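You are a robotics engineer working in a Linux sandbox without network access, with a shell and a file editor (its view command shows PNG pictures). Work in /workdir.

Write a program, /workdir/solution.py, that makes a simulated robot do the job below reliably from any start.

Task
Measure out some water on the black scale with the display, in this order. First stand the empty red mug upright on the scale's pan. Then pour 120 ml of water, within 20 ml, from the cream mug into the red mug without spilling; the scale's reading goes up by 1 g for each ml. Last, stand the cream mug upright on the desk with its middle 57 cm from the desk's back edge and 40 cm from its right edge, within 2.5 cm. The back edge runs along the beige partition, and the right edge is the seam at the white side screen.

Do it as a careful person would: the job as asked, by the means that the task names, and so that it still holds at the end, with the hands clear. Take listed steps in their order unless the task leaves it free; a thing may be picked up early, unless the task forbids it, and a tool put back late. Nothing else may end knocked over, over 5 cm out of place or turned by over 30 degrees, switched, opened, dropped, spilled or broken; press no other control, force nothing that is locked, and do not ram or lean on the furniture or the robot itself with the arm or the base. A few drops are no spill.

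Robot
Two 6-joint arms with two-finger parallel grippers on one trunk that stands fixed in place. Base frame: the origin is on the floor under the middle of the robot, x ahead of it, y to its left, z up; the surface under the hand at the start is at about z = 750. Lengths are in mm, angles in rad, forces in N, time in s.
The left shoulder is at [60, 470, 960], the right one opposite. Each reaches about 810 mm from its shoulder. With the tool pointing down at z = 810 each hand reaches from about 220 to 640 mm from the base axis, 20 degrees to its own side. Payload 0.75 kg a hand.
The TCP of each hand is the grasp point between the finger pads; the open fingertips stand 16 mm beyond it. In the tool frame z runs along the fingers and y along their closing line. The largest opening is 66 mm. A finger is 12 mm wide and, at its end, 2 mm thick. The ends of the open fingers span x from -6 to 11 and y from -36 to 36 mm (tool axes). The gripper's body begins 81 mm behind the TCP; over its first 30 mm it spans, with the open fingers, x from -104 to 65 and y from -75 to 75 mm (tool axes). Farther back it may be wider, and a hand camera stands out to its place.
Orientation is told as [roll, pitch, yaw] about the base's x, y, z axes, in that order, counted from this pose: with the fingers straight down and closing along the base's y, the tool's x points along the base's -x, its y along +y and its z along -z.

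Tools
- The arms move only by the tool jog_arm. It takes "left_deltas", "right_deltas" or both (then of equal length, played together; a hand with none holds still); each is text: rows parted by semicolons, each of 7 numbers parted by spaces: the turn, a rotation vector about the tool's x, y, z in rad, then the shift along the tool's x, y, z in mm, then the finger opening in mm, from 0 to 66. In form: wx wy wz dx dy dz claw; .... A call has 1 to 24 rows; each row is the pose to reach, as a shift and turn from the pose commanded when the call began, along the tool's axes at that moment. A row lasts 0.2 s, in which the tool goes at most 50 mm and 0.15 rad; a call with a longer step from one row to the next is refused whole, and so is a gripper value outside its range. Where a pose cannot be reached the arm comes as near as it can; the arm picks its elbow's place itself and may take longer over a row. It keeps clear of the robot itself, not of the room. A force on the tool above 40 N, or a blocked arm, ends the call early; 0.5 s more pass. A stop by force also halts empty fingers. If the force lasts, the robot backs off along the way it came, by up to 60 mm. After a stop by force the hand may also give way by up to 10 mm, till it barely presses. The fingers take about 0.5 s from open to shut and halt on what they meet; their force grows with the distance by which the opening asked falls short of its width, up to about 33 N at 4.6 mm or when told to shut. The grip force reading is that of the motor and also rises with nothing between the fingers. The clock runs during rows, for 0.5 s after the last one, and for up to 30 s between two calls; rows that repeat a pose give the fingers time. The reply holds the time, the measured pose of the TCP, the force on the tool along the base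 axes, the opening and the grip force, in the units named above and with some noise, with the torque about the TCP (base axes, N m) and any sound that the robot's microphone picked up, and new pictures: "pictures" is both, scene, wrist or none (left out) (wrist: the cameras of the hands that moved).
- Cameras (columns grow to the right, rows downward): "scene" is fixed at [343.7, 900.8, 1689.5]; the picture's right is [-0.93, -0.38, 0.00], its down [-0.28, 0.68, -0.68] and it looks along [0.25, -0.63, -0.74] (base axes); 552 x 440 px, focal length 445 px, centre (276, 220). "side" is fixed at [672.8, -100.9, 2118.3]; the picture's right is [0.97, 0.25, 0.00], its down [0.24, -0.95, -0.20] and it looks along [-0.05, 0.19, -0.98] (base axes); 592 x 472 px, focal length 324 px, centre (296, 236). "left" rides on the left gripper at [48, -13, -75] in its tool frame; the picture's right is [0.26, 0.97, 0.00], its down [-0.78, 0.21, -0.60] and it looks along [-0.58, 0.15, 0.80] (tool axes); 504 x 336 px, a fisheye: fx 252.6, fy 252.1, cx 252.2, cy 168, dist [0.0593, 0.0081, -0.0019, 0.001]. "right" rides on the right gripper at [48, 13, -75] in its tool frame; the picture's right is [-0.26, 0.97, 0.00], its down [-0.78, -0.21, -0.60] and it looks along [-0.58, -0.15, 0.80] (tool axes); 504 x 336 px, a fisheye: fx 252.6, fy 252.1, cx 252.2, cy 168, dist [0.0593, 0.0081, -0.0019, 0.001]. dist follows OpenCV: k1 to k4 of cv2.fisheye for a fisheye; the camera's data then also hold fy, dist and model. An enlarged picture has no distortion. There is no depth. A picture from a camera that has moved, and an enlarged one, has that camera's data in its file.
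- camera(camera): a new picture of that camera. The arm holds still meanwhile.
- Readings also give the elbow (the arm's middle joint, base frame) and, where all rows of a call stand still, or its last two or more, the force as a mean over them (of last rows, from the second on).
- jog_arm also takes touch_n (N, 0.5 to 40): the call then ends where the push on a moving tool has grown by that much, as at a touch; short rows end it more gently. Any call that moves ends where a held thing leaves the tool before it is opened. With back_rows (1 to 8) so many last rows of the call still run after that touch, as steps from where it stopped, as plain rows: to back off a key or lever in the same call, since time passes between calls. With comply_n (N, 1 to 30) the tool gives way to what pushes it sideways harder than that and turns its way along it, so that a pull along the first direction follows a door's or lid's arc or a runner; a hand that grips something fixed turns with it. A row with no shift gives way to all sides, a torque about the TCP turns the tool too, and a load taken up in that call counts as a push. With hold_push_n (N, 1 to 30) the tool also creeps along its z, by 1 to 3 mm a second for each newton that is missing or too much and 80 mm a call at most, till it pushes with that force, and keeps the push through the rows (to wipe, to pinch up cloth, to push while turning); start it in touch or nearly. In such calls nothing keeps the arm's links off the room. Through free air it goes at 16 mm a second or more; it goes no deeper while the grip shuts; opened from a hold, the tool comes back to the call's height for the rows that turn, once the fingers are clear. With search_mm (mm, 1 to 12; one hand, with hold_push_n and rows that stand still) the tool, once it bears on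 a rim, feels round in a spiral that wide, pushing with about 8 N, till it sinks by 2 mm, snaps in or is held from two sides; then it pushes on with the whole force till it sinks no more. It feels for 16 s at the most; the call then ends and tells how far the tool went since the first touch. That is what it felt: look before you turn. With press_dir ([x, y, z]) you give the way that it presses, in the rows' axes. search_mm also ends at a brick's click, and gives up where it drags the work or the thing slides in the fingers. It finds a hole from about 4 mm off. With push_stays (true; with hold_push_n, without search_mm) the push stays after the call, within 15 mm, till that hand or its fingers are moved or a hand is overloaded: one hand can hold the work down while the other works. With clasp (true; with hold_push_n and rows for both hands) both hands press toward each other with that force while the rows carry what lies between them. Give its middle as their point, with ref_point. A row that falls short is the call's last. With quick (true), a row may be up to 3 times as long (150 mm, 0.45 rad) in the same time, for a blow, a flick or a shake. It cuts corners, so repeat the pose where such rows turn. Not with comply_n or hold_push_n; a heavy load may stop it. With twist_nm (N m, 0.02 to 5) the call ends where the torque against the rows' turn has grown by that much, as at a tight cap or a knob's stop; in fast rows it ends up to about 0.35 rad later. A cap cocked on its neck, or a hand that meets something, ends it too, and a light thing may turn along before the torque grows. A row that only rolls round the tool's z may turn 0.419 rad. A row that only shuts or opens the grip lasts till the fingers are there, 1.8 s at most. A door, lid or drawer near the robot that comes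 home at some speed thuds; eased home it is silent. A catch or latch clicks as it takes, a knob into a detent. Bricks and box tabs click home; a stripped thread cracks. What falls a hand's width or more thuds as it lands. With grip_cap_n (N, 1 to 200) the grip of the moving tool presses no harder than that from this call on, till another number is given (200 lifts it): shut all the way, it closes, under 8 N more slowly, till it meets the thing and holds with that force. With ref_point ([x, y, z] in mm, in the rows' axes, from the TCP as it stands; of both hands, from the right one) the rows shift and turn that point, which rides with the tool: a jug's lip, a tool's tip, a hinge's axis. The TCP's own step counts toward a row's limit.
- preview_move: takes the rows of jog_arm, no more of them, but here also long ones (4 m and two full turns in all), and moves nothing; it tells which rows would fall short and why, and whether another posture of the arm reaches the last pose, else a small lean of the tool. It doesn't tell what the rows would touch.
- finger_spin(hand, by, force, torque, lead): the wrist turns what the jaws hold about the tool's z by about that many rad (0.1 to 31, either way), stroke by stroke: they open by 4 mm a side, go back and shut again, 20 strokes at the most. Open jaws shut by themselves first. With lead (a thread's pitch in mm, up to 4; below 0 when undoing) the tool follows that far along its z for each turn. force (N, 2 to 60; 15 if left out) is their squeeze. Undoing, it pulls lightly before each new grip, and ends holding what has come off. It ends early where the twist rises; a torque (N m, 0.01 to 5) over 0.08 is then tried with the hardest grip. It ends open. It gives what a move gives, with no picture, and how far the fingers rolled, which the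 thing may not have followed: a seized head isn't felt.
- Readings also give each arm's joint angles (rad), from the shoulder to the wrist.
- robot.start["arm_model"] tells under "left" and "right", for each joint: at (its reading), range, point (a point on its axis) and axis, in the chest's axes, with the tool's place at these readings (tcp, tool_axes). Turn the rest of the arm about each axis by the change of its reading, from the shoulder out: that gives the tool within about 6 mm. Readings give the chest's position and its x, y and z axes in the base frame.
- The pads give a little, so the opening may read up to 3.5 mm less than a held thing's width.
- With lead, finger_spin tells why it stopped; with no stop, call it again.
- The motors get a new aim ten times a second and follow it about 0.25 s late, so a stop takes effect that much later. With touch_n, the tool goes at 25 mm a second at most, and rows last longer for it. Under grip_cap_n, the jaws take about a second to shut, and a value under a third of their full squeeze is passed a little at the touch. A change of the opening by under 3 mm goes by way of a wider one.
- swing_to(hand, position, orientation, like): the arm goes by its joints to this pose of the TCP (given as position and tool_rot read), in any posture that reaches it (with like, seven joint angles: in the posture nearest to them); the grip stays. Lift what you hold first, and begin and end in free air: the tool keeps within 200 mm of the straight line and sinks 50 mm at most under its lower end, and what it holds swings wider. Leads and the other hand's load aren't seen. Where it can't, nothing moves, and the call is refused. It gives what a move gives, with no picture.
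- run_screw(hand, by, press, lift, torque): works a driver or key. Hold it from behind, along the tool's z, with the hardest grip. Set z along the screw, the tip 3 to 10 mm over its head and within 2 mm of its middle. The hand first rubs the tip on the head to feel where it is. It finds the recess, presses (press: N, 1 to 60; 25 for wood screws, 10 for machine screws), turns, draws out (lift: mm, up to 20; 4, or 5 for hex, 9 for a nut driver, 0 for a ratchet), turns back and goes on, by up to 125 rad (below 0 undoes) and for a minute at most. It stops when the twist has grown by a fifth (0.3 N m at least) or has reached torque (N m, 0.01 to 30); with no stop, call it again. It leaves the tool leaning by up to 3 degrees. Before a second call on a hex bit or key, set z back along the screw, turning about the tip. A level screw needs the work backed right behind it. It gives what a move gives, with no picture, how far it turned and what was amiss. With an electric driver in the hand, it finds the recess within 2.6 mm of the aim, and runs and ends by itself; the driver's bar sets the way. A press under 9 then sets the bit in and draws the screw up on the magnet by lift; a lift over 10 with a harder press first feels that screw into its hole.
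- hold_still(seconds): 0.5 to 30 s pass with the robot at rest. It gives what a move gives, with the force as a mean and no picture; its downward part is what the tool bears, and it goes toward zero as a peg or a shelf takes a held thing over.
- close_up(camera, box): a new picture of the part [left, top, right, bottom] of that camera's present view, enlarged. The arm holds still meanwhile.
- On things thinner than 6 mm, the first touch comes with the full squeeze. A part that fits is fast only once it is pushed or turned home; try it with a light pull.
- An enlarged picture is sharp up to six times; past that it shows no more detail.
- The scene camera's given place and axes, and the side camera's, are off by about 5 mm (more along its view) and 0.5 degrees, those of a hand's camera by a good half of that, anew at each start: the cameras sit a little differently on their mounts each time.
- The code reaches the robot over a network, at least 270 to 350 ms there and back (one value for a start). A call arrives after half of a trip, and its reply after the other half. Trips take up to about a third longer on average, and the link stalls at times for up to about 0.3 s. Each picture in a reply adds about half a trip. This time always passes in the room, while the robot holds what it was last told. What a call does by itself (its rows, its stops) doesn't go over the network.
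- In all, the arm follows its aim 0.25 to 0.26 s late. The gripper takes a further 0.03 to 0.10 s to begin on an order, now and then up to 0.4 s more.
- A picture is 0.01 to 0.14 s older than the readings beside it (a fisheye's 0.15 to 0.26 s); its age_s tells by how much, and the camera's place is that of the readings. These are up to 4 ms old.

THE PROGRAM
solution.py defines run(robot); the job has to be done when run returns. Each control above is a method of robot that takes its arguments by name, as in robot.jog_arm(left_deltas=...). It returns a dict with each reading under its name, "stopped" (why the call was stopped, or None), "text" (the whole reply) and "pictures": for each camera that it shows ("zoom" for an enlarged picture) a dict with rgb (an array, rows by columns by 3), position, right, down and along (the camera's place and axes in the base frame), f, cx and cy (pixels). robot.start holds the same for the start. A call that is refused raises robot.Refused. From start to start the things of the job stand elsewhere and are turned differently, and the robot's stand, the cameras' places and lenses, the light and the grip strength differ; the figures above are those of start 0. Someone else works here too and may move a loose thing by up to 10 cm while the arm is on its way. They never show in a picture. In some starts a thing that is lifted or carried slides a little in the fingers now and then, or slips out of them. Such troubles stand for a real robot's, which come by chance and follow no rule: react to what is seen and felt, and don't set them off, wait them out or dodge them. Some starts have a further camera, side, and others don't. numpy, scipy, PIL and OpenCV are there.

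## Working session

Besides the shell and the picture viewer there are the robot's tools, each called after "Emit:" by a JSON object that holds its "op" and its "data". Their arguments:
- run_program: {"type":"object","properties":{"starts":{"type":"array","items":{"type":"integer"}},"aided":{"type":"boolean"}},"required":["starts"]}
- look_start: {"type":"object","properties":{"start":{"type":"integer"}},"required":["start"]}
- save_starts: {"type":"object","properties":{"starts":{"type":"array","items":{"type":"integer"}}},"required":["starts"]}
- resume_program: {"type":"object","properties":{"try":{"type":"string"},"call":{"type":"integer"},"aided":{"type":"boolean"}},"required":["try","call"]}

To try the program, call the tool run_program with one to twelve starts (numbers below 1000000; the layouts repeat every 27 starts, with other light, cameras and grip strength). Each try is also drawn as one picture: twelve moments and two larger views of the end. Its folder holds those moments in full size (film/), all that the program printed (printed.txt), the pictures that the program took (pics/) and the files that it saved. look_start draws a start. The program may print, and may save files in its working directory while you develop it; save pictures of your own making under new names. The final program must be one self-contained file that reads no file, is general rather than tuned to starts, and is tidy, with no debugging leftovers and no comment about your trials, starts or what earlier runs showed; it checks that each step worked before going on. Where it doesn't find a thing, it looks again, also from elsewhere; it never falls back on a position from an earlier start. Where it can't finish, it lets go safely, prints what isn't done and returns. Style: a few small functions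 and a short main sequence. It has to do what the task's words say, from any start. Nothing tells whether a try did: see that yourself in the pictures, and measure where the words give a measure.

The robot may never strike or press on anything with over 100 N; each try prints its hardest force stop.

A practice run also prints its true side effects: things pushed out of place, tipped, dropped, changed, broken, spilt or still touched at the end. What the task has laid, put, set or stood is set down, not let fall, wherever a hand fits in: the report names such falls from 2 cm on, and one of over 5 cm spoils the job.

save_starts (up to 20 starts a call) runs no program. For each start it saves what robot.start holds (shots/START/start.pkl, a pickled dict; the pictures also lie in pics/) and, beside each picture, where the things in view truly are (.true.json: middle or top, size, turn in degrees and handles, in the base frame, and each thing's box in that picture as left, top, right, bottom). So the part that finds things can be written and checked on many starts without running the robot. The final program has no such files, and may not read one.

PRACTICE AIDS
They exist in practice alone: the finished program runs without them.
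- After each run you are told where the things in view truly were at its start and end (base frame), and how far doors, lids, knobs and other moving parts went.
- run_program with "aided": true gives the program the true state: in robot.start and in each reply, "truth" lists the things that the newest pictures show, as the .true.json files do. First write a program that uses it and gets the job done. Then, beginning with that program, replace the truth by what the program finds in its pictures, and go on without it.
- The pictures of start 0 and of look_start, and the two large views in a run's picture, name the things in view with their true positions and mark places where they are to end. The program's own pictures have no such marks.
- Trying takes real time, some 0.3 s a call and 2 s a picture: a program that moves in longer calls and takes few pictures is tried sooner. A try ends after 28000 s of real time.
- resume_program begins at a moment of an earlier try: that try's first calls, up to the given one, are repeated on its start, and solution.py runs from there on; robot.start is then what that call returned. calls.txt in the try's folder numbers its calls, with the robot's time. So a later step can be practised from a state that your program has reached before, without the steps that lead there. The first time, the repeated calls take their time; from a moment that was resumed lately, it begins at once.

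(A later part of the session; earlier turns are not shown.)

Emit:
{"op": "run_program", "data": {"starts": [232,270,218,217,243,163,198,191], "aided": true}}

```text
start 232: the program ran to its end; ended at 429 s after 224 calls; force stops 0; side effects: none; picture: runs/041_start232/film.png
truly, at the start (base frame, mm): mug middle [401.0, 30.0, 797.0], turned -62.0 degrees; post scale pan top [611.0, 54.0, 768.0], turned -135.0 degrees; mug middle [489.0, -209.0, 797.0], turned -135.0 degrees; spare desk top [757.0, -35.0, 750.0], turned -135.0 degrees; eraser middle [365.0, -209.0, 756.0], turned -135.0 degrees; usb stick middle [297.0, -113.0, 754.0], turned -95.0 degrees; post scale tare button middle [499.0, 88.0, 769.0], slid to -0.0 (shut 0.0, open 2.0); memo sheet middle [594.0, -410.0, 750.0], its own corners [[559.0, -287.0, 750.0], [466.0, -402.0, 750.0], [629.0, -534.0, 751.0], [722.0, -419.0, 751.0]], 100% lying open
truly, at the end (base frame, mm): mug middle [614.0, 61.0, 815.0], turned -2.0 degrees; post scale pan top [611.0, 54.0, 768.0], turned -135.0 degrees; mug middle [488.0, -67.0, 797.0], turned -85.0 degrees; spare desk top [757.0, -35.0, 750.0], turned -135.0 degrees; front left aerial middle [379.0, -656.0, 799.0], turned to 63.7 degrees (shut 0.0, open 75.0); router power plug middle [298.0, -689.0, 777.0], turned -144.0 degrees; sticky note middle [287.0, -760.0, 814.0], turned -133.0 degrees; left aerial middle [382.0, -755.0, 835.0], turned to -11.8 degrees (shut 0.0, open -75.0); network plug middle [216.0, -740.0, 779.0], turned -144.0 degrees; front right aerial middle [158.0, -789.0, 820.0], turned to -16.2 degrees (shut 0.0, open -75.0); wi-fi button middle [238.0, -796.0, 814.0], slid to -0.0 (shut 0.0, open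 2.0); pairing button middle [216.0, -813.0, 814.0], slid to -0.0 (shut 0.0, open 2.0); rear left aerial middle [414.0, -777.0, 824.0], turned to -0.4 degrees (shut 0.0, open 75.0)
truly, parts that move: post scale tare button slides from 0 (shut) to 2 (open) mm: -0 at the start, -0 to -0 on the way, -0 at the end; front left aerial turns from 0 (shut) to 75 (open) degrees: 63.7 at the start, 63.7 to 63.7 on the way, 63.7 at the end; router power button slides from 0 (shut) to 2 (open) mm: -0 at the start, -0 to -0 on the way, -0 at the end; left aerial turns from 0 (shut) to -75 (open) degrees: -11.8 at the start, -11.8 to -11.8 on the way, -11.8 at the end; front right aerial turns from 0 (shut) to -75 (open) degrees: -16.2 at the start, -16.2 to -16.2 on the way, -16.2 at the end; rear left aerial turns from 0 (shut) to 75 (open) degrees: -0.4 at the start, -0.4 to -0.4 on the way, -0.4 at the end; wi-fi button slides from 0 (shut) to 2 (open) mm: -0 at the start, -0 to -0 on the way, -0 at the end; pairing button slides from 0 (shut) to 2 (open) mm: -0 at the start, -0 to -0 on the way, -0 at the end
Done: standing the red mug on the scale.
Done: pouring 120 ml (123 ml weighed).
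Done: standing the cream mug on its mark.

start 270: the program ran to its end; ended at 401 s after 210 calls; force stops 0; side effects: none; picture: runs/041_start270/film.png
truly, at the start (base frame, mm): mug middle [470.0, 107.0, 797.0], turned -16.0 degrees; post scale pan top [672.0, 134.0, 768.0], turned -135.0 degrees; mug middle [545.0, -117.0, 797.0], turned -135.0 degrees; spare desk top [827.0, 35.0, 750.0], turned -135.0 degrees; usb stick middle [368.0, -42.0, 754.0], turned -95.0 degrees; eraser middle [426.0, -129.0, 756.0], turned -135.0 degrees; post scale tare button middle [559.0, 169.0, 769.0], slid to -0.0 (shut 0.0, open 2.0); post scale middle [659.0, 147.0, 759.0], turned -135.0 degrees
truly, at the end (base frame, mm): mug middle [667.0, 146.0, 815.0], turned 14.0 degrees; post scale pan top [672.0, 134.0, 768.0], turned -135.0 degrees; mug middle [557.0, 1.0, 797.0], turned -70.0 degrees; spare desk top [827.0, 35.0, 750.0], turned -135.0 degrees; router power plug middle [368.0, -618.0, 777.0], turned -144.0 degrees; front right aerial middle [229.0, -719.0, 820.0], turned to -16.2 degrees (shut 0.0, open -75.0); sticky note middle [358.0, -689.0, 814.0], turned -133.0 degrees; network plug middle [286.0, -669.0, 779.0], turned -144.0 degrees; front left aerial middle [450.0, -585.0, 799.0], turned to 63.7 degrees (shut 0.0, open 75.0); pairing button middle [286.0, -742.0, 814.0], slid to -0.0 (shut 0.0, open 2.0); left aerial middle [452.0, -684.0, 835.0], turned to -11.8 degrees (shut 0.0, open -75.0); rear left aerial middle [485.0, -706.0, 824.0], turned to -0.4 degrees (shut 0.0, open 75.0); wireless router middle [374.0, -747.0, 782.0], turned -144.0 degrees; right aerial middle [262.0, -811.0, 824.0], turned to -5.1 degrees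 (shut 0.0, open -75.0)
truly, parts that move: post scale tare button slides from 0 (shut) to 2 (open) mm: -0 at the start, -0 to -0 on the way, -0 at the end; front right aerial turns from 0 (shut) to -75 (open) degrees: -16.2 at the start, -16.2 to -16.2 on the way, -16.2 at the end; front left aerial turns from 0 (shut) to 75 (open) degrees: 63.7 at the start, 63.7 to 63.7 on the way, 63.7 at the end; left aerial turns from 0 (shut) to -75 (open) degrees: -11.8 at the start, -11.8 to -11.8 on the way, -11.8 at the end; pairing button slides from 0 (shut) to 2 (open) mm: -0 at the start, -0 to -0 on the way, -0 at the end; rear left aerial turns from 0 (shut) to 75 (open) degrees: -0.4 at the start, -0.4 to -0.4 on the way, -0.4 at the end; right aerial turns from 0 (shut) to -75 (open) degrees: -5.1 at the start, -5.1 to -5.1 on the way, -5.1 at the end
Done: standing the red mug on the scale.
Done: pouring 120 ml (123 ml weighed).
Done: standing the cream mug on its mark.

start 218: the program ran to its end; ended at 414 s after 216 calls; force stops 0; side effects: none; picture: runs/041_start218/film.png
truly, at the start (base frame, mm): mug middle [382.0, 31.0, 797.0], turned 73.0 degrees; post scale pan top [612.0, 53.0, 768.0], turned -135.0 degrees; mug middle [513.0, -187.0, 797.0], turned -135.0 degrees; spare desk top [757.0, -35.0, 750.0], turned -135.0 degrees; eraser middle [366.0, -210.0, 756.0], turned -135.0 degrees; usb stick middle [297.0, -113.0, 754.0], turned -95.0 degrees; post scale tare button middle [499.0, 88.0, 769.0], slid to -0.0 (shut 0.0, open 2.0); post scale middle [599.0, 66.0, 759.0], turned -135.0 degrees
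truly, at the end (base frame, mm): mug middle [593.0, 84.0, 815.0], turned 100.0 degrees; post scale pan top [612.0, 53.0, 768.0], turned -135.0 degrees; mug middle [486.0, -64.0, 797.0], turned -79.0 degrees; spare desk top [757.0, -35.0, 750.0], turned -135.0 degrees; front left aerial middle [379.0, -656.0, 799.0], turned to 63.7 degrees (shut 0.0, open 75.0); router power plug middle [298.0, -689.0, 777.0], turned -144.0 degrees; sticky note middle [287.0, -760.0, 814.0], turned -133.0 degrees; left aerial middle [382.0, -755.0, 835.0], turned to -11.8 degrees (shut 0.0, open -75.0); network plug middle [216.0, -740.0, 779.0], turned -144.0 degrees; wi-fi button middle [238.0, -796.0, 814.0], slid to -0.0 (shut 0.0, open 2.0); front right aerial middle [158.0, -789.0, 820.0], turned to -16.2 degrees (shut 0.0, open -75.0); eraser middle [366.0, -210.0, 756.0], turned -135.0 degrees; rear left aerial middle [414.0, -777.0, 824.0], turned to -0.4 degrees (shut 0.0, open 75.0); pairing button middle [216.0, -813.0, 814.0], slid to -0.0 (shut 0.0, open 2.0)
truly, parts that move: post scale tare button slides from 0 (shut) to 2 (open) mm: -0 at the start, -0 to -0 on the way, -0 at the end; front left aerial turns from 0 (shut) to 75 (open) degrees: 63.7 at the start, 63.7 to 63.7 on the way, 63.7 at the end; router power button slides from 0 (shut) to 2 (open) mm: -0 at the start, -0 to -0 on the way, -0 at the end; left aerial turns from 0 (shut) to -75 (open) degrees: -11.8 at the start, -11.8 to -11.8 on the way, -11.8 at the end; wi-fi button slides from 0 (shut) to 2 (open) mm: -0 at the start, -0 to -0 on the way, -0 at the end; front right aerial turns from 0 (shut) to -75 (open) degrees: -16.2 at the start, -16.2 to -16.2 on the way, -16.2 at the end; rear left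 aerial turns from 0 (shut) to 75 (open) degrees: -0.4 at the start, -0.4 to -0.4 on the way, -0.4 at the end; pairing button slides from 0 (shut) to 2 (open) mm: -0 at the start, -0 to -0 on the way, -0 at the end
Done: standing the red mug on the scale.
Done: pouring 120 ml (128 ml weighed).
Done: standing the cream mug on its mark.

start 217: the program ran to its end; ended at 612 s after 319 calls; force stops 0; side effects: none; picture: runs/041_start217/film.png
truly, at the start (base frame, mm): mug middle [425.0, 11.0, 797.0], turned 39.0 degrees; post scale pan top [592.0, 73.0, 768.0], turned -135.0 degrees; mug middle [528.0, -158.0, 797.0], turned -135.0 degrees; spare desk top [757.0, -35.0, 750.0], turned -135.0 degrees; post scale tare button middle [479.0, 107.0, 769.0], slid to -0.0 (shut 0.0, open 2.0); eraser middle [346.0, -190.0, 756.0], turned -135.0 degrees; usb stick middle [297.0, -113.0, 754.0], turned -95.0 degrees; post scale middle [579.0, 86.0, 759.0], turned -135.0 degrees
truly, at the end (base frame, mm): mug middle [587.0, 97.0, 815.0], turned 50.0 degrees; post scale pan top [592.0, 73.0, 768.0], turned -135.0 degrees; mug middle [479.0, -65.0, 797.0], turned -129.0 degrees; spare desk top [757.0, -35.0, 750.0], turned -135.0 degrees; front left aerial middle [379.0, -656.0, 799.0], turned to 63.7 degrees (shut 0.0, open 75.0); router power plug middle [298.0, -689.0, 777.0], turned -144.0 degrees; sticky note middle [287.0, -760.0, 814.0], turned -133.0 degrees; left aerial middle [382.0, -755.0, 835.0], turned to -11.8 degrees (shut 0.0, open -75.0); network plug middle [216.0, -740.0, 779.0], turned -144.0 degrees; front right aerial middle [158.0, -789.0, 820.0], turned to -16.2 degrees (shut 0.0, open -75.0); wi-fi button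 middle [238.0, -796.0, 814.0], slid to -0.0 (shut 0.0, open 2.0); rear left aerial middle [414.0, -777.0, 824.0], turned to -0.4 degrees (shut 0.0, open 75.0); pairing button middle [216.0, -813.0, 814.0], slid to -0.0 (shut 0.0, open 2.0)
truly, parts that move: post scale tare button slides from 0 (shut) to 2 (open) mm: -0 at the start, -0 to -0 on the way, -0 at the end; front left aerial turns from 0 (shut) to 75 (open) degrees: 63.7 at the start, 63.7 to 63.7 on the way, 63.7 at the end; left aerial turns from 0 (shut) to -75 (open) degrees: -11.8 at the start, -11.8 to -11.8 on the way, -11.8 at the end; front right aerial turns from 0 (shut) to -75 (open) degrees: -16.2 at the start, -16.2 to -16.2 on the way, -16.2 at the end; rear left aerial turns from 0 (shut) to 75 (open) degrees: -0.4 at the start, -0.4 to -0.4 on the way, -0.4 at the end; pairing button slides from 0 (shut) to 2 (open) mm: -0 at the start, -0 to -0 on the way, -0 at the end; wi-fi button slides from 0 (shut) to 2 (open) mm: -0 at the start, -0 to -0 on the way, -0 at the end
Trying again, since the cream mug is sliding out of the fingers.
   STOP/SOUND 188 stopped in row 8 (left hand): the held thing left the tool; the commanded pose is now the measured one None
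Trying again, since the left arm did not get there (stopped in row 8 (left hand): the held thing left the tool; the commanded pose is now the measured one).
Done: standing the red mug on the scale.
Done: pouring 120 ml (125 ml weighed).
Done: standing the cream mug on its mark.

start 243: the program ran to its end; ended at 524 s after 274 calls; force stops 0; side effects: none; picture: runs/041_start243/film.png
truly, at the start (base frame, mm): mug middle [470.0, 107.0, 797.0], turned -16.0 degrees; post scale pan top [672.0, 134.0, 768.0], turned -135.0 degrees; mug middle [545.0, -117.0, 797.0], turned -135.0 degrees; spare desk top [827.0, 36.0, 750.0], turned -135.0 degrees; usb stick middle [368.0, -42.0, 754.0], turned -95.0 degrees; eraser middle [426.0, -129.0, 756.0], turned -135.0 degrees; post scale tare button middle [559.0, 169.0, 769.0], slid to -0.0 (shut 0.0, open 2.0)
truly, at the end (base frame, mm): mug middle [677.0, 147.0, 815.0], turned 15.0 degrees; post scale pan top [672.0, 134.0, 768.0], turned -135.0 degrees; mug middle [555.0, 2.0, 797.0], turned -84.0 degrees; spare desk top [827.0, 36.0, 750.0], turned -135.0 degrees; router power plug middle [368.0, -618.0, 777.0], turned -144.0 degrees; front right aerial middle [229.0, -719.0, 820.0], turned to -16.2 degrees (shut 0.0, open -75.0); sticky note middle [358.0, -689.0, 814.0], turned -133.0 degrees; front left aerial middle [450.0, -585.0, 799.0], turned to 63.7 degrees (shut 0.0, open 75.0); network plug middle [287.0, -669.0, 779.0], turned -144.0 degrees; wi-fi button middle [309.0, -725.0, 814.0], slid to -0.0 (shut 0.0, open 2.0); left aerial middle [452.0, -684.0, 835.0], turned to -11.8 degrees (shut 0.0, open -75.0); pairing button middle [286.0, -742.0, 814.0], slid to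 -0.0 (shut 0.0, open 2.0); rear left aerial middle [485.0, -706.0, 824.0], turned to -0.4 degrees (shut 0.0, open 75.0); wireless router middle [374.0, -746.0, 782.0], turned -144.0 degrees; right aerial middle [262.0, -811.0, 824.0], turned to -5.1 degrees (shut 0.0, open -75.0)
truly, parts that move: post scale tare button slides from 0 (shut) to 2 (open) mm: -0 at the start, -0 to -0 on the way, -0 at the end; front right aerial turns from 0 (shut) to -75 (open) degrees: -16.2 at the start, -16.2 to -16.2 on the way, -16.2 at the end; front left aerial turns from 0 (shut) to 75 (open) degrees: 63.7 at the start, 63.7 to 63.7 on the way, 63.7 at the end; wi-fi button slides from 0 (shut) to 2 (open) mm: -0 at the start, -0 to -0 on the way, -0 at the end; left aerial turns from 0 (shut) to -75 (open) degrees: -11.8 at the start, -11.8 to -11.8 on the way, -11.8 at the end; pairing button slides from 0 (shut) to 2 (open) mm: -0 at the start, -0 to -0 on the way, -0 at the end; rear left aerial turns from 0 (shut) to 75 (open) degrees: -0.4 at the start, -0.4 to -0.4 on the way, -0.4 at the end; right aerial turns from 0 (shut) to -75 (open) degrees: -5.1 at the start, -5.1 to -5.1 on the way, -5.1 at the end
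Trying again, since the cream mug is sliding out of the fingers.
Done: standing the red mug on the scale.
Done: pouring 120 ml (126 ml weighed).
Done: standing the cream mug on its mark.

start 163: the program ran to its end; ended at 388 s after 204 calls; force stops 0; side effects: none; picture: runs/041_start163/film.png
truly, at the start (base frame, mm): mug middle [425.0, 11.0, 797.0], turned 39.0 degrees; post scale pan top [592.0, 73.0, 768.0], turned -135.0 degrees; mug middle [528.0, -158.0, 797.0], turned -135.0 degrees; spare desk top [757.0, -35.0, 750.0], turned -135.0 degrees; eraser middle [346.0, -190.0, 756.0], turned -135.0 degrees; usb stick middle [297.0, -113.0, 754.0], turned -95.0 degrees; post scale tare button middle [479.0, 107.0, 769.0], slid to -0.0 (shut 0.0, open 2.0)
truly, at the end (base frame, mm): mug middle [585.0, 98.0, 815.0], turned 61.0 degrees; post scale pan top [592.0, 73.0, 768.0], turned -135.0 degrees; mug middle [492.0, -66.0, 797.0], turned -66.0 degrees; spare desk top [757.0, -35.0, 750.0], turned -135.0 degrees; front left aerial middle [379.0, -656.0, 799.0], turned to 63.7 degrees (shut 0.0, open 75.0); router power plug middle [298.0, -689.0, 777.0], turned -144.0 degrees; sticky note middle [287.0, -760.0, 814.0], turned -133.0 degrees; left aerial middle [382.0, -755.0, 835.0], turned to -11.8 degrees (shut 0.0, open -75.0); network plug middle [216.0, -740.0, 779.0], turned -144.0 degrees; front right aerial middle [158.0, -789.0, 820.0], turned to -16.2 degrees (shut 0.0, open -75.0); wi-fi button middle [238.0, -796.0, 814.0], slid to -0.0 (shut 0.0, open 2.0); pairing button middle [216.0, -813.0, 814.0], slid to -0.0 (shut 0.0, open 2.0); rear left aerial middle [414.0, -777.0, 824.0], turned to -0.4 degrees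 (shut 0.0, open 75.0)
truly, parts that move: post scale tare button slides from 0 (shut) to 2 (open) mm: -0 at the start, -0 to -0 on the way, -0 at the end; front left aerial turns from 0 (shut) to 75 (open) degrees: 63.7 at the start, 63.7 to 63.7 on the way, 63.7 at the end; router power button slides from 0 (shut) to 2 (open) mm: -0 at the start, -0 to -0 on the way, -0 at the end; left aerial turns from 0 (shut) to -75 (open) degrees: -11.8 at the start, -11.8 to -11.8 on the way, -11.8 at the end; wi-fi button slides from 0 (shut) to 2 (open) mm: -0 at the start, -0 to -0 on the way, -0 at the end; front right aerial turns from 0 (shut) to -75 (open) degrees: -16.2 at the start, -16.2 to -16.2 on the way, -16.2 at the end; rear left aerial turns from 0 (shut) to 75 (open) degrees: -0.4 at the start, -0.4 to -0.4 on the way, -0.4 at the end; pairing button slides from 0 (shut) to 2 (open) mm: -0 at the start, -0 to -0 on the way, -0 at the end
Done: standing the red mug on the scale.
Done: pouring 120 ml (116 ml weighed).
Done: standing the cream mug on its mark.

start 198: the program ran to its end; ended at 489 s after 272 calls; force stops 0; side effects: none; picture: runs/041_start198/film.png
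truly, at the start (base frame, mm): mug middle [377.0, -2.0, 797.0], turned 163.0 degrees; post scale pan top [600.0, 64.0, 768.0], turned -135.0 degrees; mug middle [431.0, -127.0, 797.0], turned -135.0 degrees; spare desk top [757.0, -35.0, 750.0], turned -135.0 degrees; post scale tare button middle [488.0, 99.0, 769.0], slid to -0.0 (shut 0.0, open 2.0); eraser middle [354.0, -199.0, 756.0], turned -135.0 degrees; usb stick middle [297.0, -113.0, 754.0], turned -95.0 degrees; post scale middle [588.0, 77.0, 759.0], turned -135.0 degrees
truly, at the end (base frame, mm): mug middle [571.0, 75.0, 815.0], turned -171.0 degrees; post scale pan top [600.0, 64.0, 768.0], turned -135.0 degrees; mug middle [495.0, -62.0, 797.0], turned -65.0 degrees; spare desk top [757.0, -35.0, 750.0], turned -135.0 degrees; front left aerial middle [379.0, -656.0, 799.0], turned to 63.7 degrees (shut 0.0, open 75.0); router power plug middle [298.0, -689.0, 777.0], turned -144.0 degrees; sticky note middle [287.0, -760.0, 814.0], turned -133.0 degrees; left aerial middle [382.0, -755.0, 835.0], turned to -11.8 degrees (shut 0.0, open -75.0); network plug middle [216.0, -740.0, 779.0], turned -144.0 degrees; wi-fi button middle [238.0, -796.0, 814.0], slid to -0.0 (shut 0.0, open 2.0); front right aerial middle [158.0, -789.0, 820.0], turned to -16.2 degrees (shut 0.0, open -75.0); rear left aerial middle [414.0, -777.0, 824.0], turned to -0.4 degrees (shut 0.0, open 75.0); pairing button middle [216.0, -813.0, 814.0], slid to -0.0 (shut 0.0, open 2.0); eraser middle [354.0, -199.0, 756.0], turned -135.0 degrees
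truly, parts that move: post scale tare button slides from 0 (shut) to 2 (open) mm: -0 at the start, -0 to -0 on the way, -0 at the end; front left aerial turns from 0 (shut) to 75 (open) degrees: 63.7 at the start, 63.7 to 63.7 on the way, 63.7 at the end; router power button slides from 0 (shut) to 2 (open) mm: -0 at the start, -0 to -0 on the way, -0 at the end; left aerial turns from 0 (shut) to -75 (open) degrees: -11.8 at the start, -11.8 to -11.8 on the way, -11.8 at the end; wi-fi button slides from 0 (shut) to 2 (open) mm: -0 at the start, -0 to -0 on the way, -0 at the end; front right aerial turns from 0 (shut) to -75 (open) degrees: -16.2 at the start, -16.2 to -16.2 on the way, -16.2 at the end; rear left aerial turns from 0 (shut) to 75 (open) degrees: -0.4 at the start, -0.4 to -0.4 on the way, -0.4 at the end; pairing button slides from 0 (shut) to 2 (open) mm: -0 at the start, -0 to -0 on the way, -0 at the end
Trying again, since the red mug cannot be reached with this hold.
Done: standing the red mug on the scale.
Done: pouring 120 ml (132 ml weighed).
Done: standing the cream mug on its mark.

start 191: the program ran to its end; ended at 626 s after 315 calls; force stops 0; side effects: none; picture: runs/041_start191/film.png
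truly, at the start (base frame, mm): mug middle [382.0, 31.0, 797.0], turned 73.0 degrees; post scale pan top [612.0, 53.0, 768.0], turned -135.0 degrees; mug middle [513.0, -187.0, 797.0], turned -135.0 degrees; spare desk top [757.0, -35.0, 750.0], turned -135.0 degrees; usb stick middle [297.0, -113.0, 754.0], turned -95.0 degrees; eraser middle [366.0, -210.0, 756.0], turned -135.0 degrees; post scale tare button middle [499.0, 88.0, 769.0], slid to -0.0 (shut 0.0, open 2.0); post scale middle [599.0, 66.0, 759.0], turned -135.0 degrees
truly, at the end (base frame, mm): mug middle [595.0, 81.0, 815.0], turned 83.0 degrees; post scale pan top [612.0, 53.0, 768.0], turned -135.0 degrees; mug middle [487.0, -64.0, 797.0], turned -101.0 degrees; spare desk top [757.0, -35.0, 750.0], turned -135.0 degrees; front left aerial middle [379.0, -656.0, 799.0], turned to 63.7 degrees (shut 0.0, open 75.0); router power plug middle [298.0, -689.0, 777.0], turned -144.0 degrees; sticky note middle [287.0, -760.0, 814.0], turned -133.0 degrees; left aerial middle [382.0, -755.0, 835.0], turned to -11.8 degrees (shut 0.0, open -75.0); network plug middle [216.0, -740.0, 779.0], turned -144.0 degrees; front right aerial middle [158.0, -789.0, 820.0], turned to -16.2 degrees (shut 0.0, open -75.0); wi-fi button middle [238.0, -796.0, 814.0], slid to -0.0 (shut 0.0, open 2.0); eraser middle [366.0, -210.0, 756.0], turned -135.0 degrees; rear left aerial middle [414.0, -777.0, 824.0], turned to -0.4 degrees (shut 0.0, open 75.0)
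truly, parts that move: post scale tare button slides from 0 (shut) to 2 (open) mm: -0 at the start, -0 to -0 on the way, -0 at the end; front left aerial turns from 0 (shut) to 75 (open) degrees: 63.7 at the start, 63.7 to 63.7 on the way, 63.7 at the end; router power button slides from 0 (shut) to 2 (open) mm: -0 at the start, -0 to -0 on the way, -0 at the end; left aerial turns from 0 (shut) to -75 (open) degrees: -11.8 at the start, -11.8 to -11.8 on the way, -11.8 at the end; wi-fi button slides from 0 (shut) to 2 (open) mm: -0 at the start, -0 to -0 on the way, -0 at the end; front right aerial turns from 0 (shut) to -75 (open) degrees: -16.2 at the start, -16.2 to -16.2 on the way, -16.2 at the end; rear left aerial turns from 0 (shut) to 75 (open) degrees: -0.4 at the start, -0.4 to -0.4 on the way, -0.4 at the end; pairing button slides from 0 (shut) to 2 (open) mm: -0 at the start, -0 to -0 on the way, -0 at the end
Trying again, since the red mug is sliding out of the fingers.
Trying again, since the cream mug is sliding out of the fingers.
Trying again, since the red mug cannot be reached with this hold.
Done: standing the red mug on the scale.
Done: pouring 120 ml (124 ml weighed).
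Done: standing the cream mug on its mark.
```

```bash
cd /workdir && ls && cat build.sh && cat src/g_main.py && wc -l src/*.py
```

```text
build.sh
dev
held
old
pics
runs
shots
solution.py
src
start0
tmp
#!/bin/sh
cd /workdir
if [ "$1" = final ]; then cat src/[a-g]_*.py > solution.py
else cat src/[a-g]_*.py dev/rec.py dev/trace.py > solution.py; for x in "$@"; do echo "$x" >> solution.py; done; fi
python -c "import ast;ast.parse(open('/workdir/solution.py').read())"


def run(robot):
    job = Job(robot)
    try:
        for step in (job.survey, job.stand_red, job.pour, job.set_aside):
            job.persist(step)
    except Failure as failure:
        print(f'Giving up, since {failure}.')
    with contextlib.suppress(Failure):
        job.persist(job.recover)
    job.report()
   88 src/a_head.py
  412 src/b_vision.py
  215 src/c_arm.py
  186 src/d_sight.py
  216 src/e_plan.py
  438 src/f_job.py
   12 src/g_main.py
 1567 total
```

```bash
cd /workdir && cat src/a_head.py src/c_arm.py
```

```text
"""Stand the red mug on the scale, pour 120 ml into it from the cream mug, and set the cream mug down at its mark.

Lengths are in mm, angles in rad, and places are in the robot's base frame.
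"""
import collections
import contextlib
import copy
import itertools

import cv2
import numpy as np
from scipy.ndimage import gaussian_filter1d, maximum_filter, uniform_filter1d
from scipy.spatial.distance import cdist
from scipy.spatial.transform import Rotation

AMOUNT, AMOUNT_SLACK = 120, 20
FROM_BACK, FROM_RIGHT, MARK_SLACK = 570.0, 400.0, 25.0
DESK_Z, SCALE_Z = 750.0, 768.0
MUG_R, MUG_H, WALL_R, HANDLE_R = 39.0, 95.0, 37.0, 77.0
EMPTY_MASS, FULL_MASS, POURED_MASS = 0.3, 0.55, 0.43
SCALE_HALF, DISPLAY_HALF = np.array([110.0, 85.0]), np.array([12.0, 30.0])
PAN_AT, DISPLAY_AT = np.array([18.0, 0.0, 0.0]), np.array([-86.5, 0.0, 0.0])
SCREEN_LENGTH, SCREEN_H = 505.0, 200.0
PLATFORM_X, PLATFORM_Z = 165.0, 835.0
X, Y, Z = np.eye(3)
DOWN = np.diag([-1.0, 1.0, -1.0])
CUBE = np.array(list(itertools.product((-1.0, 1.0), repeat=3)))
DEG = np.pi / 180


class Failure(Exception):
    """The job cannot be finished."""


class Mishap(Failure):
    """Something went amiss that another try may mend."""


# ---------------------------------------------------------------- geometry

def norm(v):
    return np.linalg.norm(v, axis=-1)


def unit(v):
    return v / (norm(v)[..., None] + 1e-12)


def turn(vector):
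    return Rotation.from_rotvec(vector).as_matrix()


def turn_of(matrix):
    return Rotation.from_matrix(matrix).as_rotvec()


def spin(axis, angle):
    c, s = np.cos(angle), np.sin(angle)
    return np.array([[c, 0, s], [0, 1, 0], [-s, 0, c]] if axis is Y else [[c, -s, 0], [s, c, 0], [0, 0, 1]])


def compose(pose, local):
    return pose[0] + pose[1] @ local[0], pose[1] @ local[1]


def between(start, end, share):
    return start[0] + share * (end[0] - start[0]), turn(share * turn_of(end[1] @ start[1].T)) @ start[1]


def heading(angle):
    return np.stack([np.cos(angle), np.sin(angle), np.zeros_like(angle, float)], -1)


def azimuth(v):
    return np.arctan2(v[..., 1], v[..., 0])


def righted(R):
    return spin(Z, azimuth(R[:, 0] + np.cross(R[:, 1], Z)))


def wrap(angle):
    return (angle + np.pi) % (2 * np.pi) - np.pi


def grid(*axes):
    return np.stack(np.meshgrid(*axes, indexing='ij'), -1).astype(float)



# ---------------------------------------------------------------- the arms

MIRROR = {'left': np.array([-1, 1, 1, -1, 1, -1]), 'right': np.ones(6)}
SHOULDER = {'left': np.array([60.0, 470.0, 960.0]), 'right': np.array([60.0, -470.0, 960.0])}
UPPER_ARM, KINK, FOREARM, WRIST = 305.9, 0.1965, 300.0, 199.8
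LOWEST = np.array([-3.05, -1.81, 0.03, -3.05, -1.83, -3.05])
HIGHEST = np.array([3.05, 1.22, 3.10, 3.05, 2.19, 3.05])
MASSES, EASY_MOMENT, SURE_MOMENT = np.array([0.8, 1.0, 0.45]), 1.19, 1.28
SAG, DRAG = np.array([0, 0.032, 0.0135, 0, 0, 0]), 0.011
FRICTION = np.array([0.003, 0.010, 0.003, 0.0045, 0.004, 0.004])
ROW_TIME, WIDE, CLEAR_Z = 0.2, 66.0, 1020.0


def chain(side, joints):
    """The shoulder, elbow, wrist and TCP, and the tool's axes, at these joint angles."""
    q = joints * MIRROR[side]
    upper_arm, forearm = (spin(Z, q[0]) @ spin(Y, q[1] + bend) for bend in (KINK, q[2]))
    R = forearm @ spin(Z, q[3]) @ spin(Y, q[4]) @ spin(Z, q[5])
    links = [SHOULDER[side], UPPER_ARM * upper_arm[:, 2], FOREARM * forearm[:, 2], WRIST * R[:, 2]]
    return np.cumsum(links, axis=0), R


def forward(side, joints):
    points, R = chain(side, joints)
    return points[-1], R


def inverse(side, p, R):
    """The joint angles for a tool pose, elbow up and wrist bent down; None if it is out of reach."""
    wrist = p - WRIST * R[:, 2] - SHOULDER[side]
    cosine = (wrist @ wrist - UPPER_ARM ** 2 - FOREARM ** 2) / (2 * UPPER_ARM * FOREARM)
    if abs(cosine) > 1:
        return None
    bend, waist = np.arccos(cosine), azimuth(wrist)
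    slope = np.arctan2(norm(wrist[:2]), wrist[2]) - np.arctan2(FOREARM * np.sin(bend), UPPER_ARM + FOREARM * cosine)
    M = (spin(Z, waist) @ spin(Y, slope + bend)).T @ R
    hand = azimuth(M[:, 2]), np.arccos(M[2, 2]), np.arctan2(M[2, 1], -M[2, 0])
    return MIRROR[side] * [waist, slope - KINK, bend + KINK, *hand]


def joint_path(side, poses, stride):
    """The joint angles for a row of tool poses; None if one is out of reach or a joint would jump between two."""
    path = [inverse(side, *pose) for pose in poses]
    if any(joints is None for joints in path) or np.abs(np.diff(path, axis=0)).max() > stride:
        return None
    return path


def moments(side, joints, load=0.0, place=None):
    """What gravity asks of each joint, in kg m, with a load at this place or else at the TCP."""
    points = chain(side, joints)[0]
    radii = np.r_[points, [points[-1] if place is None else place]] @ heading(joints[0] * MIRROR[side][0]) / 1000
    return np.array([0, *((radii[1:] - radius) @ [*MASSES, load] for radius in radii[:2]), 0, 0, 0])


def tool(facing, lean=0.0):
    """Tool axes with the camera looking towards this azimuth and the fingers leaning that way from straight down."""
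    return spin(Z, facing) @ spin(Y, -lean) @ DOWN


def eased(seconds):
    count = max(1, int(np.ceil(seconds / ROW_TIME)))
    return (1 - np.cos(np.pi * np.arange(1, count + 1) / count)) / 2


def strain(side, p, R, load=0.0, place=None):
    """How awkward and heavy a tool pose is: 0 if easy, infinite if beyond the joints or near a dead point."""
    joints = inverse(side, p, R)
    if joints is None:
        return np.inf
    margins = np.r_[np.minimum(joints - LOWEST, HIGHEST - joints) - 0.15, joints[2] - 0.85, joints[4] - 0.25]
    heavy = (max(moments(side, joints, load, place)[1] - EASY_MOMENT, 0) / 0.06) ** 2
    return np.inf if margins.min() < 0 else np.clip(1 - margins / 0.5, 0, 1) ** 2 @ [1, 1, 1, 1, 1, 1, 5, 1] + heavy


class Arm:
    """One arm. Poses are true ones: its joints' offsets, sag and friction are made up for here."""

    def __init__(self, robot, side):
        self.robot, self.side = robot, side
        self.offsets, self.play, self.bias = np.zeros((3, 6))
        self.opening, self.load = WIDE, 0.0
        self.note(robot.start)
        self.take_bearings()

    def note(self, reply):
        self.joints = np.delete(reply[self.side + '_joint angles'], 2)
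        self.gap = reply[self.side + '_opening']

    def pose(self):
        return forward(self.side, self.joints + self.offsets + self.play)

    def take_bearings(self):
        """Commands the pose that the arm has, since rows count from the commanded one."""
        self.command = self.joints - SAG * moments(self.side, self.joints, self.load)
        p, R = forward(self.side, self.command)
        angles, like = Rotation.from_matrix(R @ DOWN).as_euler('xyz').tolist(), np.insert(self.command, 2, 0).tolist()
        with contextlib.suppress(self.robot.Refused):
            self.note(self.robot.swing_to(hand=self.side, position=p.tolist(), orientation=angles, like=like))

    def jog(self, commands):
        """Plays joint commands as rows."""
        poses = [forward(self.side, self.command)]
        for command in commands:
            start, end = poses[-1], forward(self.side, command)
            count = int(max(norm(end[0] - start[0]) / 49, norm(turn_of(end[1] @ start[1].T)) / 0.148)) + 1
            poses += [between(start, end, k / count) for k in range(1, count + 1)]
        for first in range(0, len(poses) - 1, 24):
            p0, R0 = poses[first]
            rows = [[*turn_of(R0.T @ R), *(R0.T @ (p - p0)), self.opening] for p, R in poses[first + 1:first + 25]]
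            self.play_rows('; '.join(' '.join(f'{value:.5f}' for value in row) for row in rows))
        self.command = commands[-1]

    def play_rows(self, text):
        try:
            reply = self.robot.jog_arm(**{self.side + '_deltas': text})
            self.note(reply)
            trouble = reply['stopped']
        except self.robot.Refused as refusal:
            trouble = str(refusal)
        if trouble:
            self.take_bearings()
            raise Mishap(f'the {self.side} arm did not get there ({trouble})')

    def follow(self, path, rest=2, learn=0.5):
        """Goes along true joint angles, one set a row, leading each joint by its friction and easing off at the end."""
        path = np.array(path) - self.offsets - self.play
        lead, commands = np.zeros(6), []
        for joints, step in zip(path, np.diff([self.joints, *path], axis=0)):
            lead, weight = np.clip(lead + step / 0.003, -1, 1), moments(self.side, joints, self.load)
            still = joints - SAG * weight - self.bias
            commands.append(still + lead * (FRICTION + DRAG * np.abs(weight)))
        self.jog(commands + [commands[-1]] * rest + [still])
        self.bias = self.bias + learn * np.clip(self.joints - path[-1], -0.03, 0.03) * np.abs(lead)

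    def solve(self, poses):
        path = joint_path(self.side, [self.pose(), *poses], 1.5)
        if path is None:
            raise Mishap(f'the {self.side} hand cannot reach {poses[-1][0].round()}')
        return path[1:]

    def move(self, p, R, speed=120.0, learn=0.5):
        """Goes in a straight line, at this mean speed; a radian counts as 250 mm."""
        start = self.pose()
        length = max(norm(p - start[0]), 250 * norm(turn_of(R @ start[1].T)))
        self.follow(self.solve([between(start, (p, R), share) for share in eased(length / speed + 0.3)]), learn=learn)

    def settle(self, p, R, speed=120.0):
        """Goes to a pose and corrects what the arm falls short of it."""
        for _ in range(3):
            self.move(p, R, speed)
            now = self.pose()
            if norm(now[0] - p) < 3 and norm(turn_of(now[1] @ R.T)) < 0.02:
                return

    def overloaded(self, pose, load):
        """Whether the shoulder may be too weak to rise from this pose with this load."""
        joints = inverse(self.side, *pose)
        return joints is None or moments(self.side, joints, load)[1] > SURE_MOMENT

    def spared(self, poses):
        """These poses, shifted a little inwards, or as far outwards as it takes for the shoulder not to rise."""
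        shifted = [self.pose()]
        for p, R in poses:
            joints = inverse(self.side, *shifted[-1])
            elbow = chain(self.side, self.joints if joints is None else joints)[0][1] - SHOULDER[self.side]
            wrist = p - WRIST * R[:, 2] - SHOULDER[self.side]
            shift = norm(elbow[:2]) + np.sqrt(max(FOREARM ** 2 - (wrist[2] - elbow[2]) ** 2, 0)) - norm(wrist[:2])
            shifted.append((p + np.clip(shift, -7, 28) * heading(azimuth(wrist)), R))
        return shifted[1:]

    def swing(self, angle):
        """Turns the hand about the vertical through its wrist."""
        p, R = self.pose()
        turns = [spin(Z, angle * share) @ R for share in eased(abs(angle) / 0.25)]
        self.follow(self.solve([(p + WRIST * (S - R)[:, 2], S) for S in turns]), learn=0)

    def raised(self, p, R, height):
        """A pose lifted to this height, or as near to it as the arm reaches with ease."""
        poses = [(p + rise * Z, R) for rise in np.arange(height - p[2], 0, -10)]
        return next((pose for pose in poses if strain(self.side, *pose) < np.inf), (p, R))

    def travel(self, p, R):
        """Takes the empty hand to a pose by its joints, by way of a height that clears all things."""
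        if self.pose()[0][2] < CLEAR_Z - 20:
            self.move(*self.raised(*self.pose(), CLEAR_Z), speed=150)
        self.play[:] = 0
        start, end = self.joints + self.offsets, inverse(self.side, *self.raised(p, R, CLEAR_Z))
        seconds = np.max(np.abs(end - start) / [0.35, 0.35, 0.4, 0.6, 0.5, 0.5]) + 0.5
        self.follow([start + (end - start) * share for share in eased(seconds)])
        if norm(self.pose()[0] - p) > 15:
            self.move(p, R)

    def park(self):
        rest = SHOULDER[self.side] + [190, 0, 140]
        if norm(self.pose()[0] - rest) > 40:
            self.opening = WIDE
            self.travel(rest, tool(0))

    def grip(self, opening):
        self.opening = opening
        self.jog([self.command] * 4)

    def vantages(self, target, facing, distance, height):
        """Easy poses from which the hand's camera sees a point, with costs: the less, the nearer to what is asked."""
        found = []
        for swing, back in itertools.product(np.arange(-180, 180, 10) * DEG, range(75, 700, 25)):
            p = (target - back * heading(facing + swing)) * [1, 1, 0] + height * Z
            R = tool(facing + swing, np.arctan2(back, height - target[2]) - 14 * DEG)
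            cost = strain(self.side, p, R) + abs(swing) / 0.4 + abs(back - distance) / 100
            if cost < np.inf and p[0] > PLATFORM_X + 30:
                found.append((cost, (p, R)))
        return sorted(found, key=lambda entry: entry[0])
```

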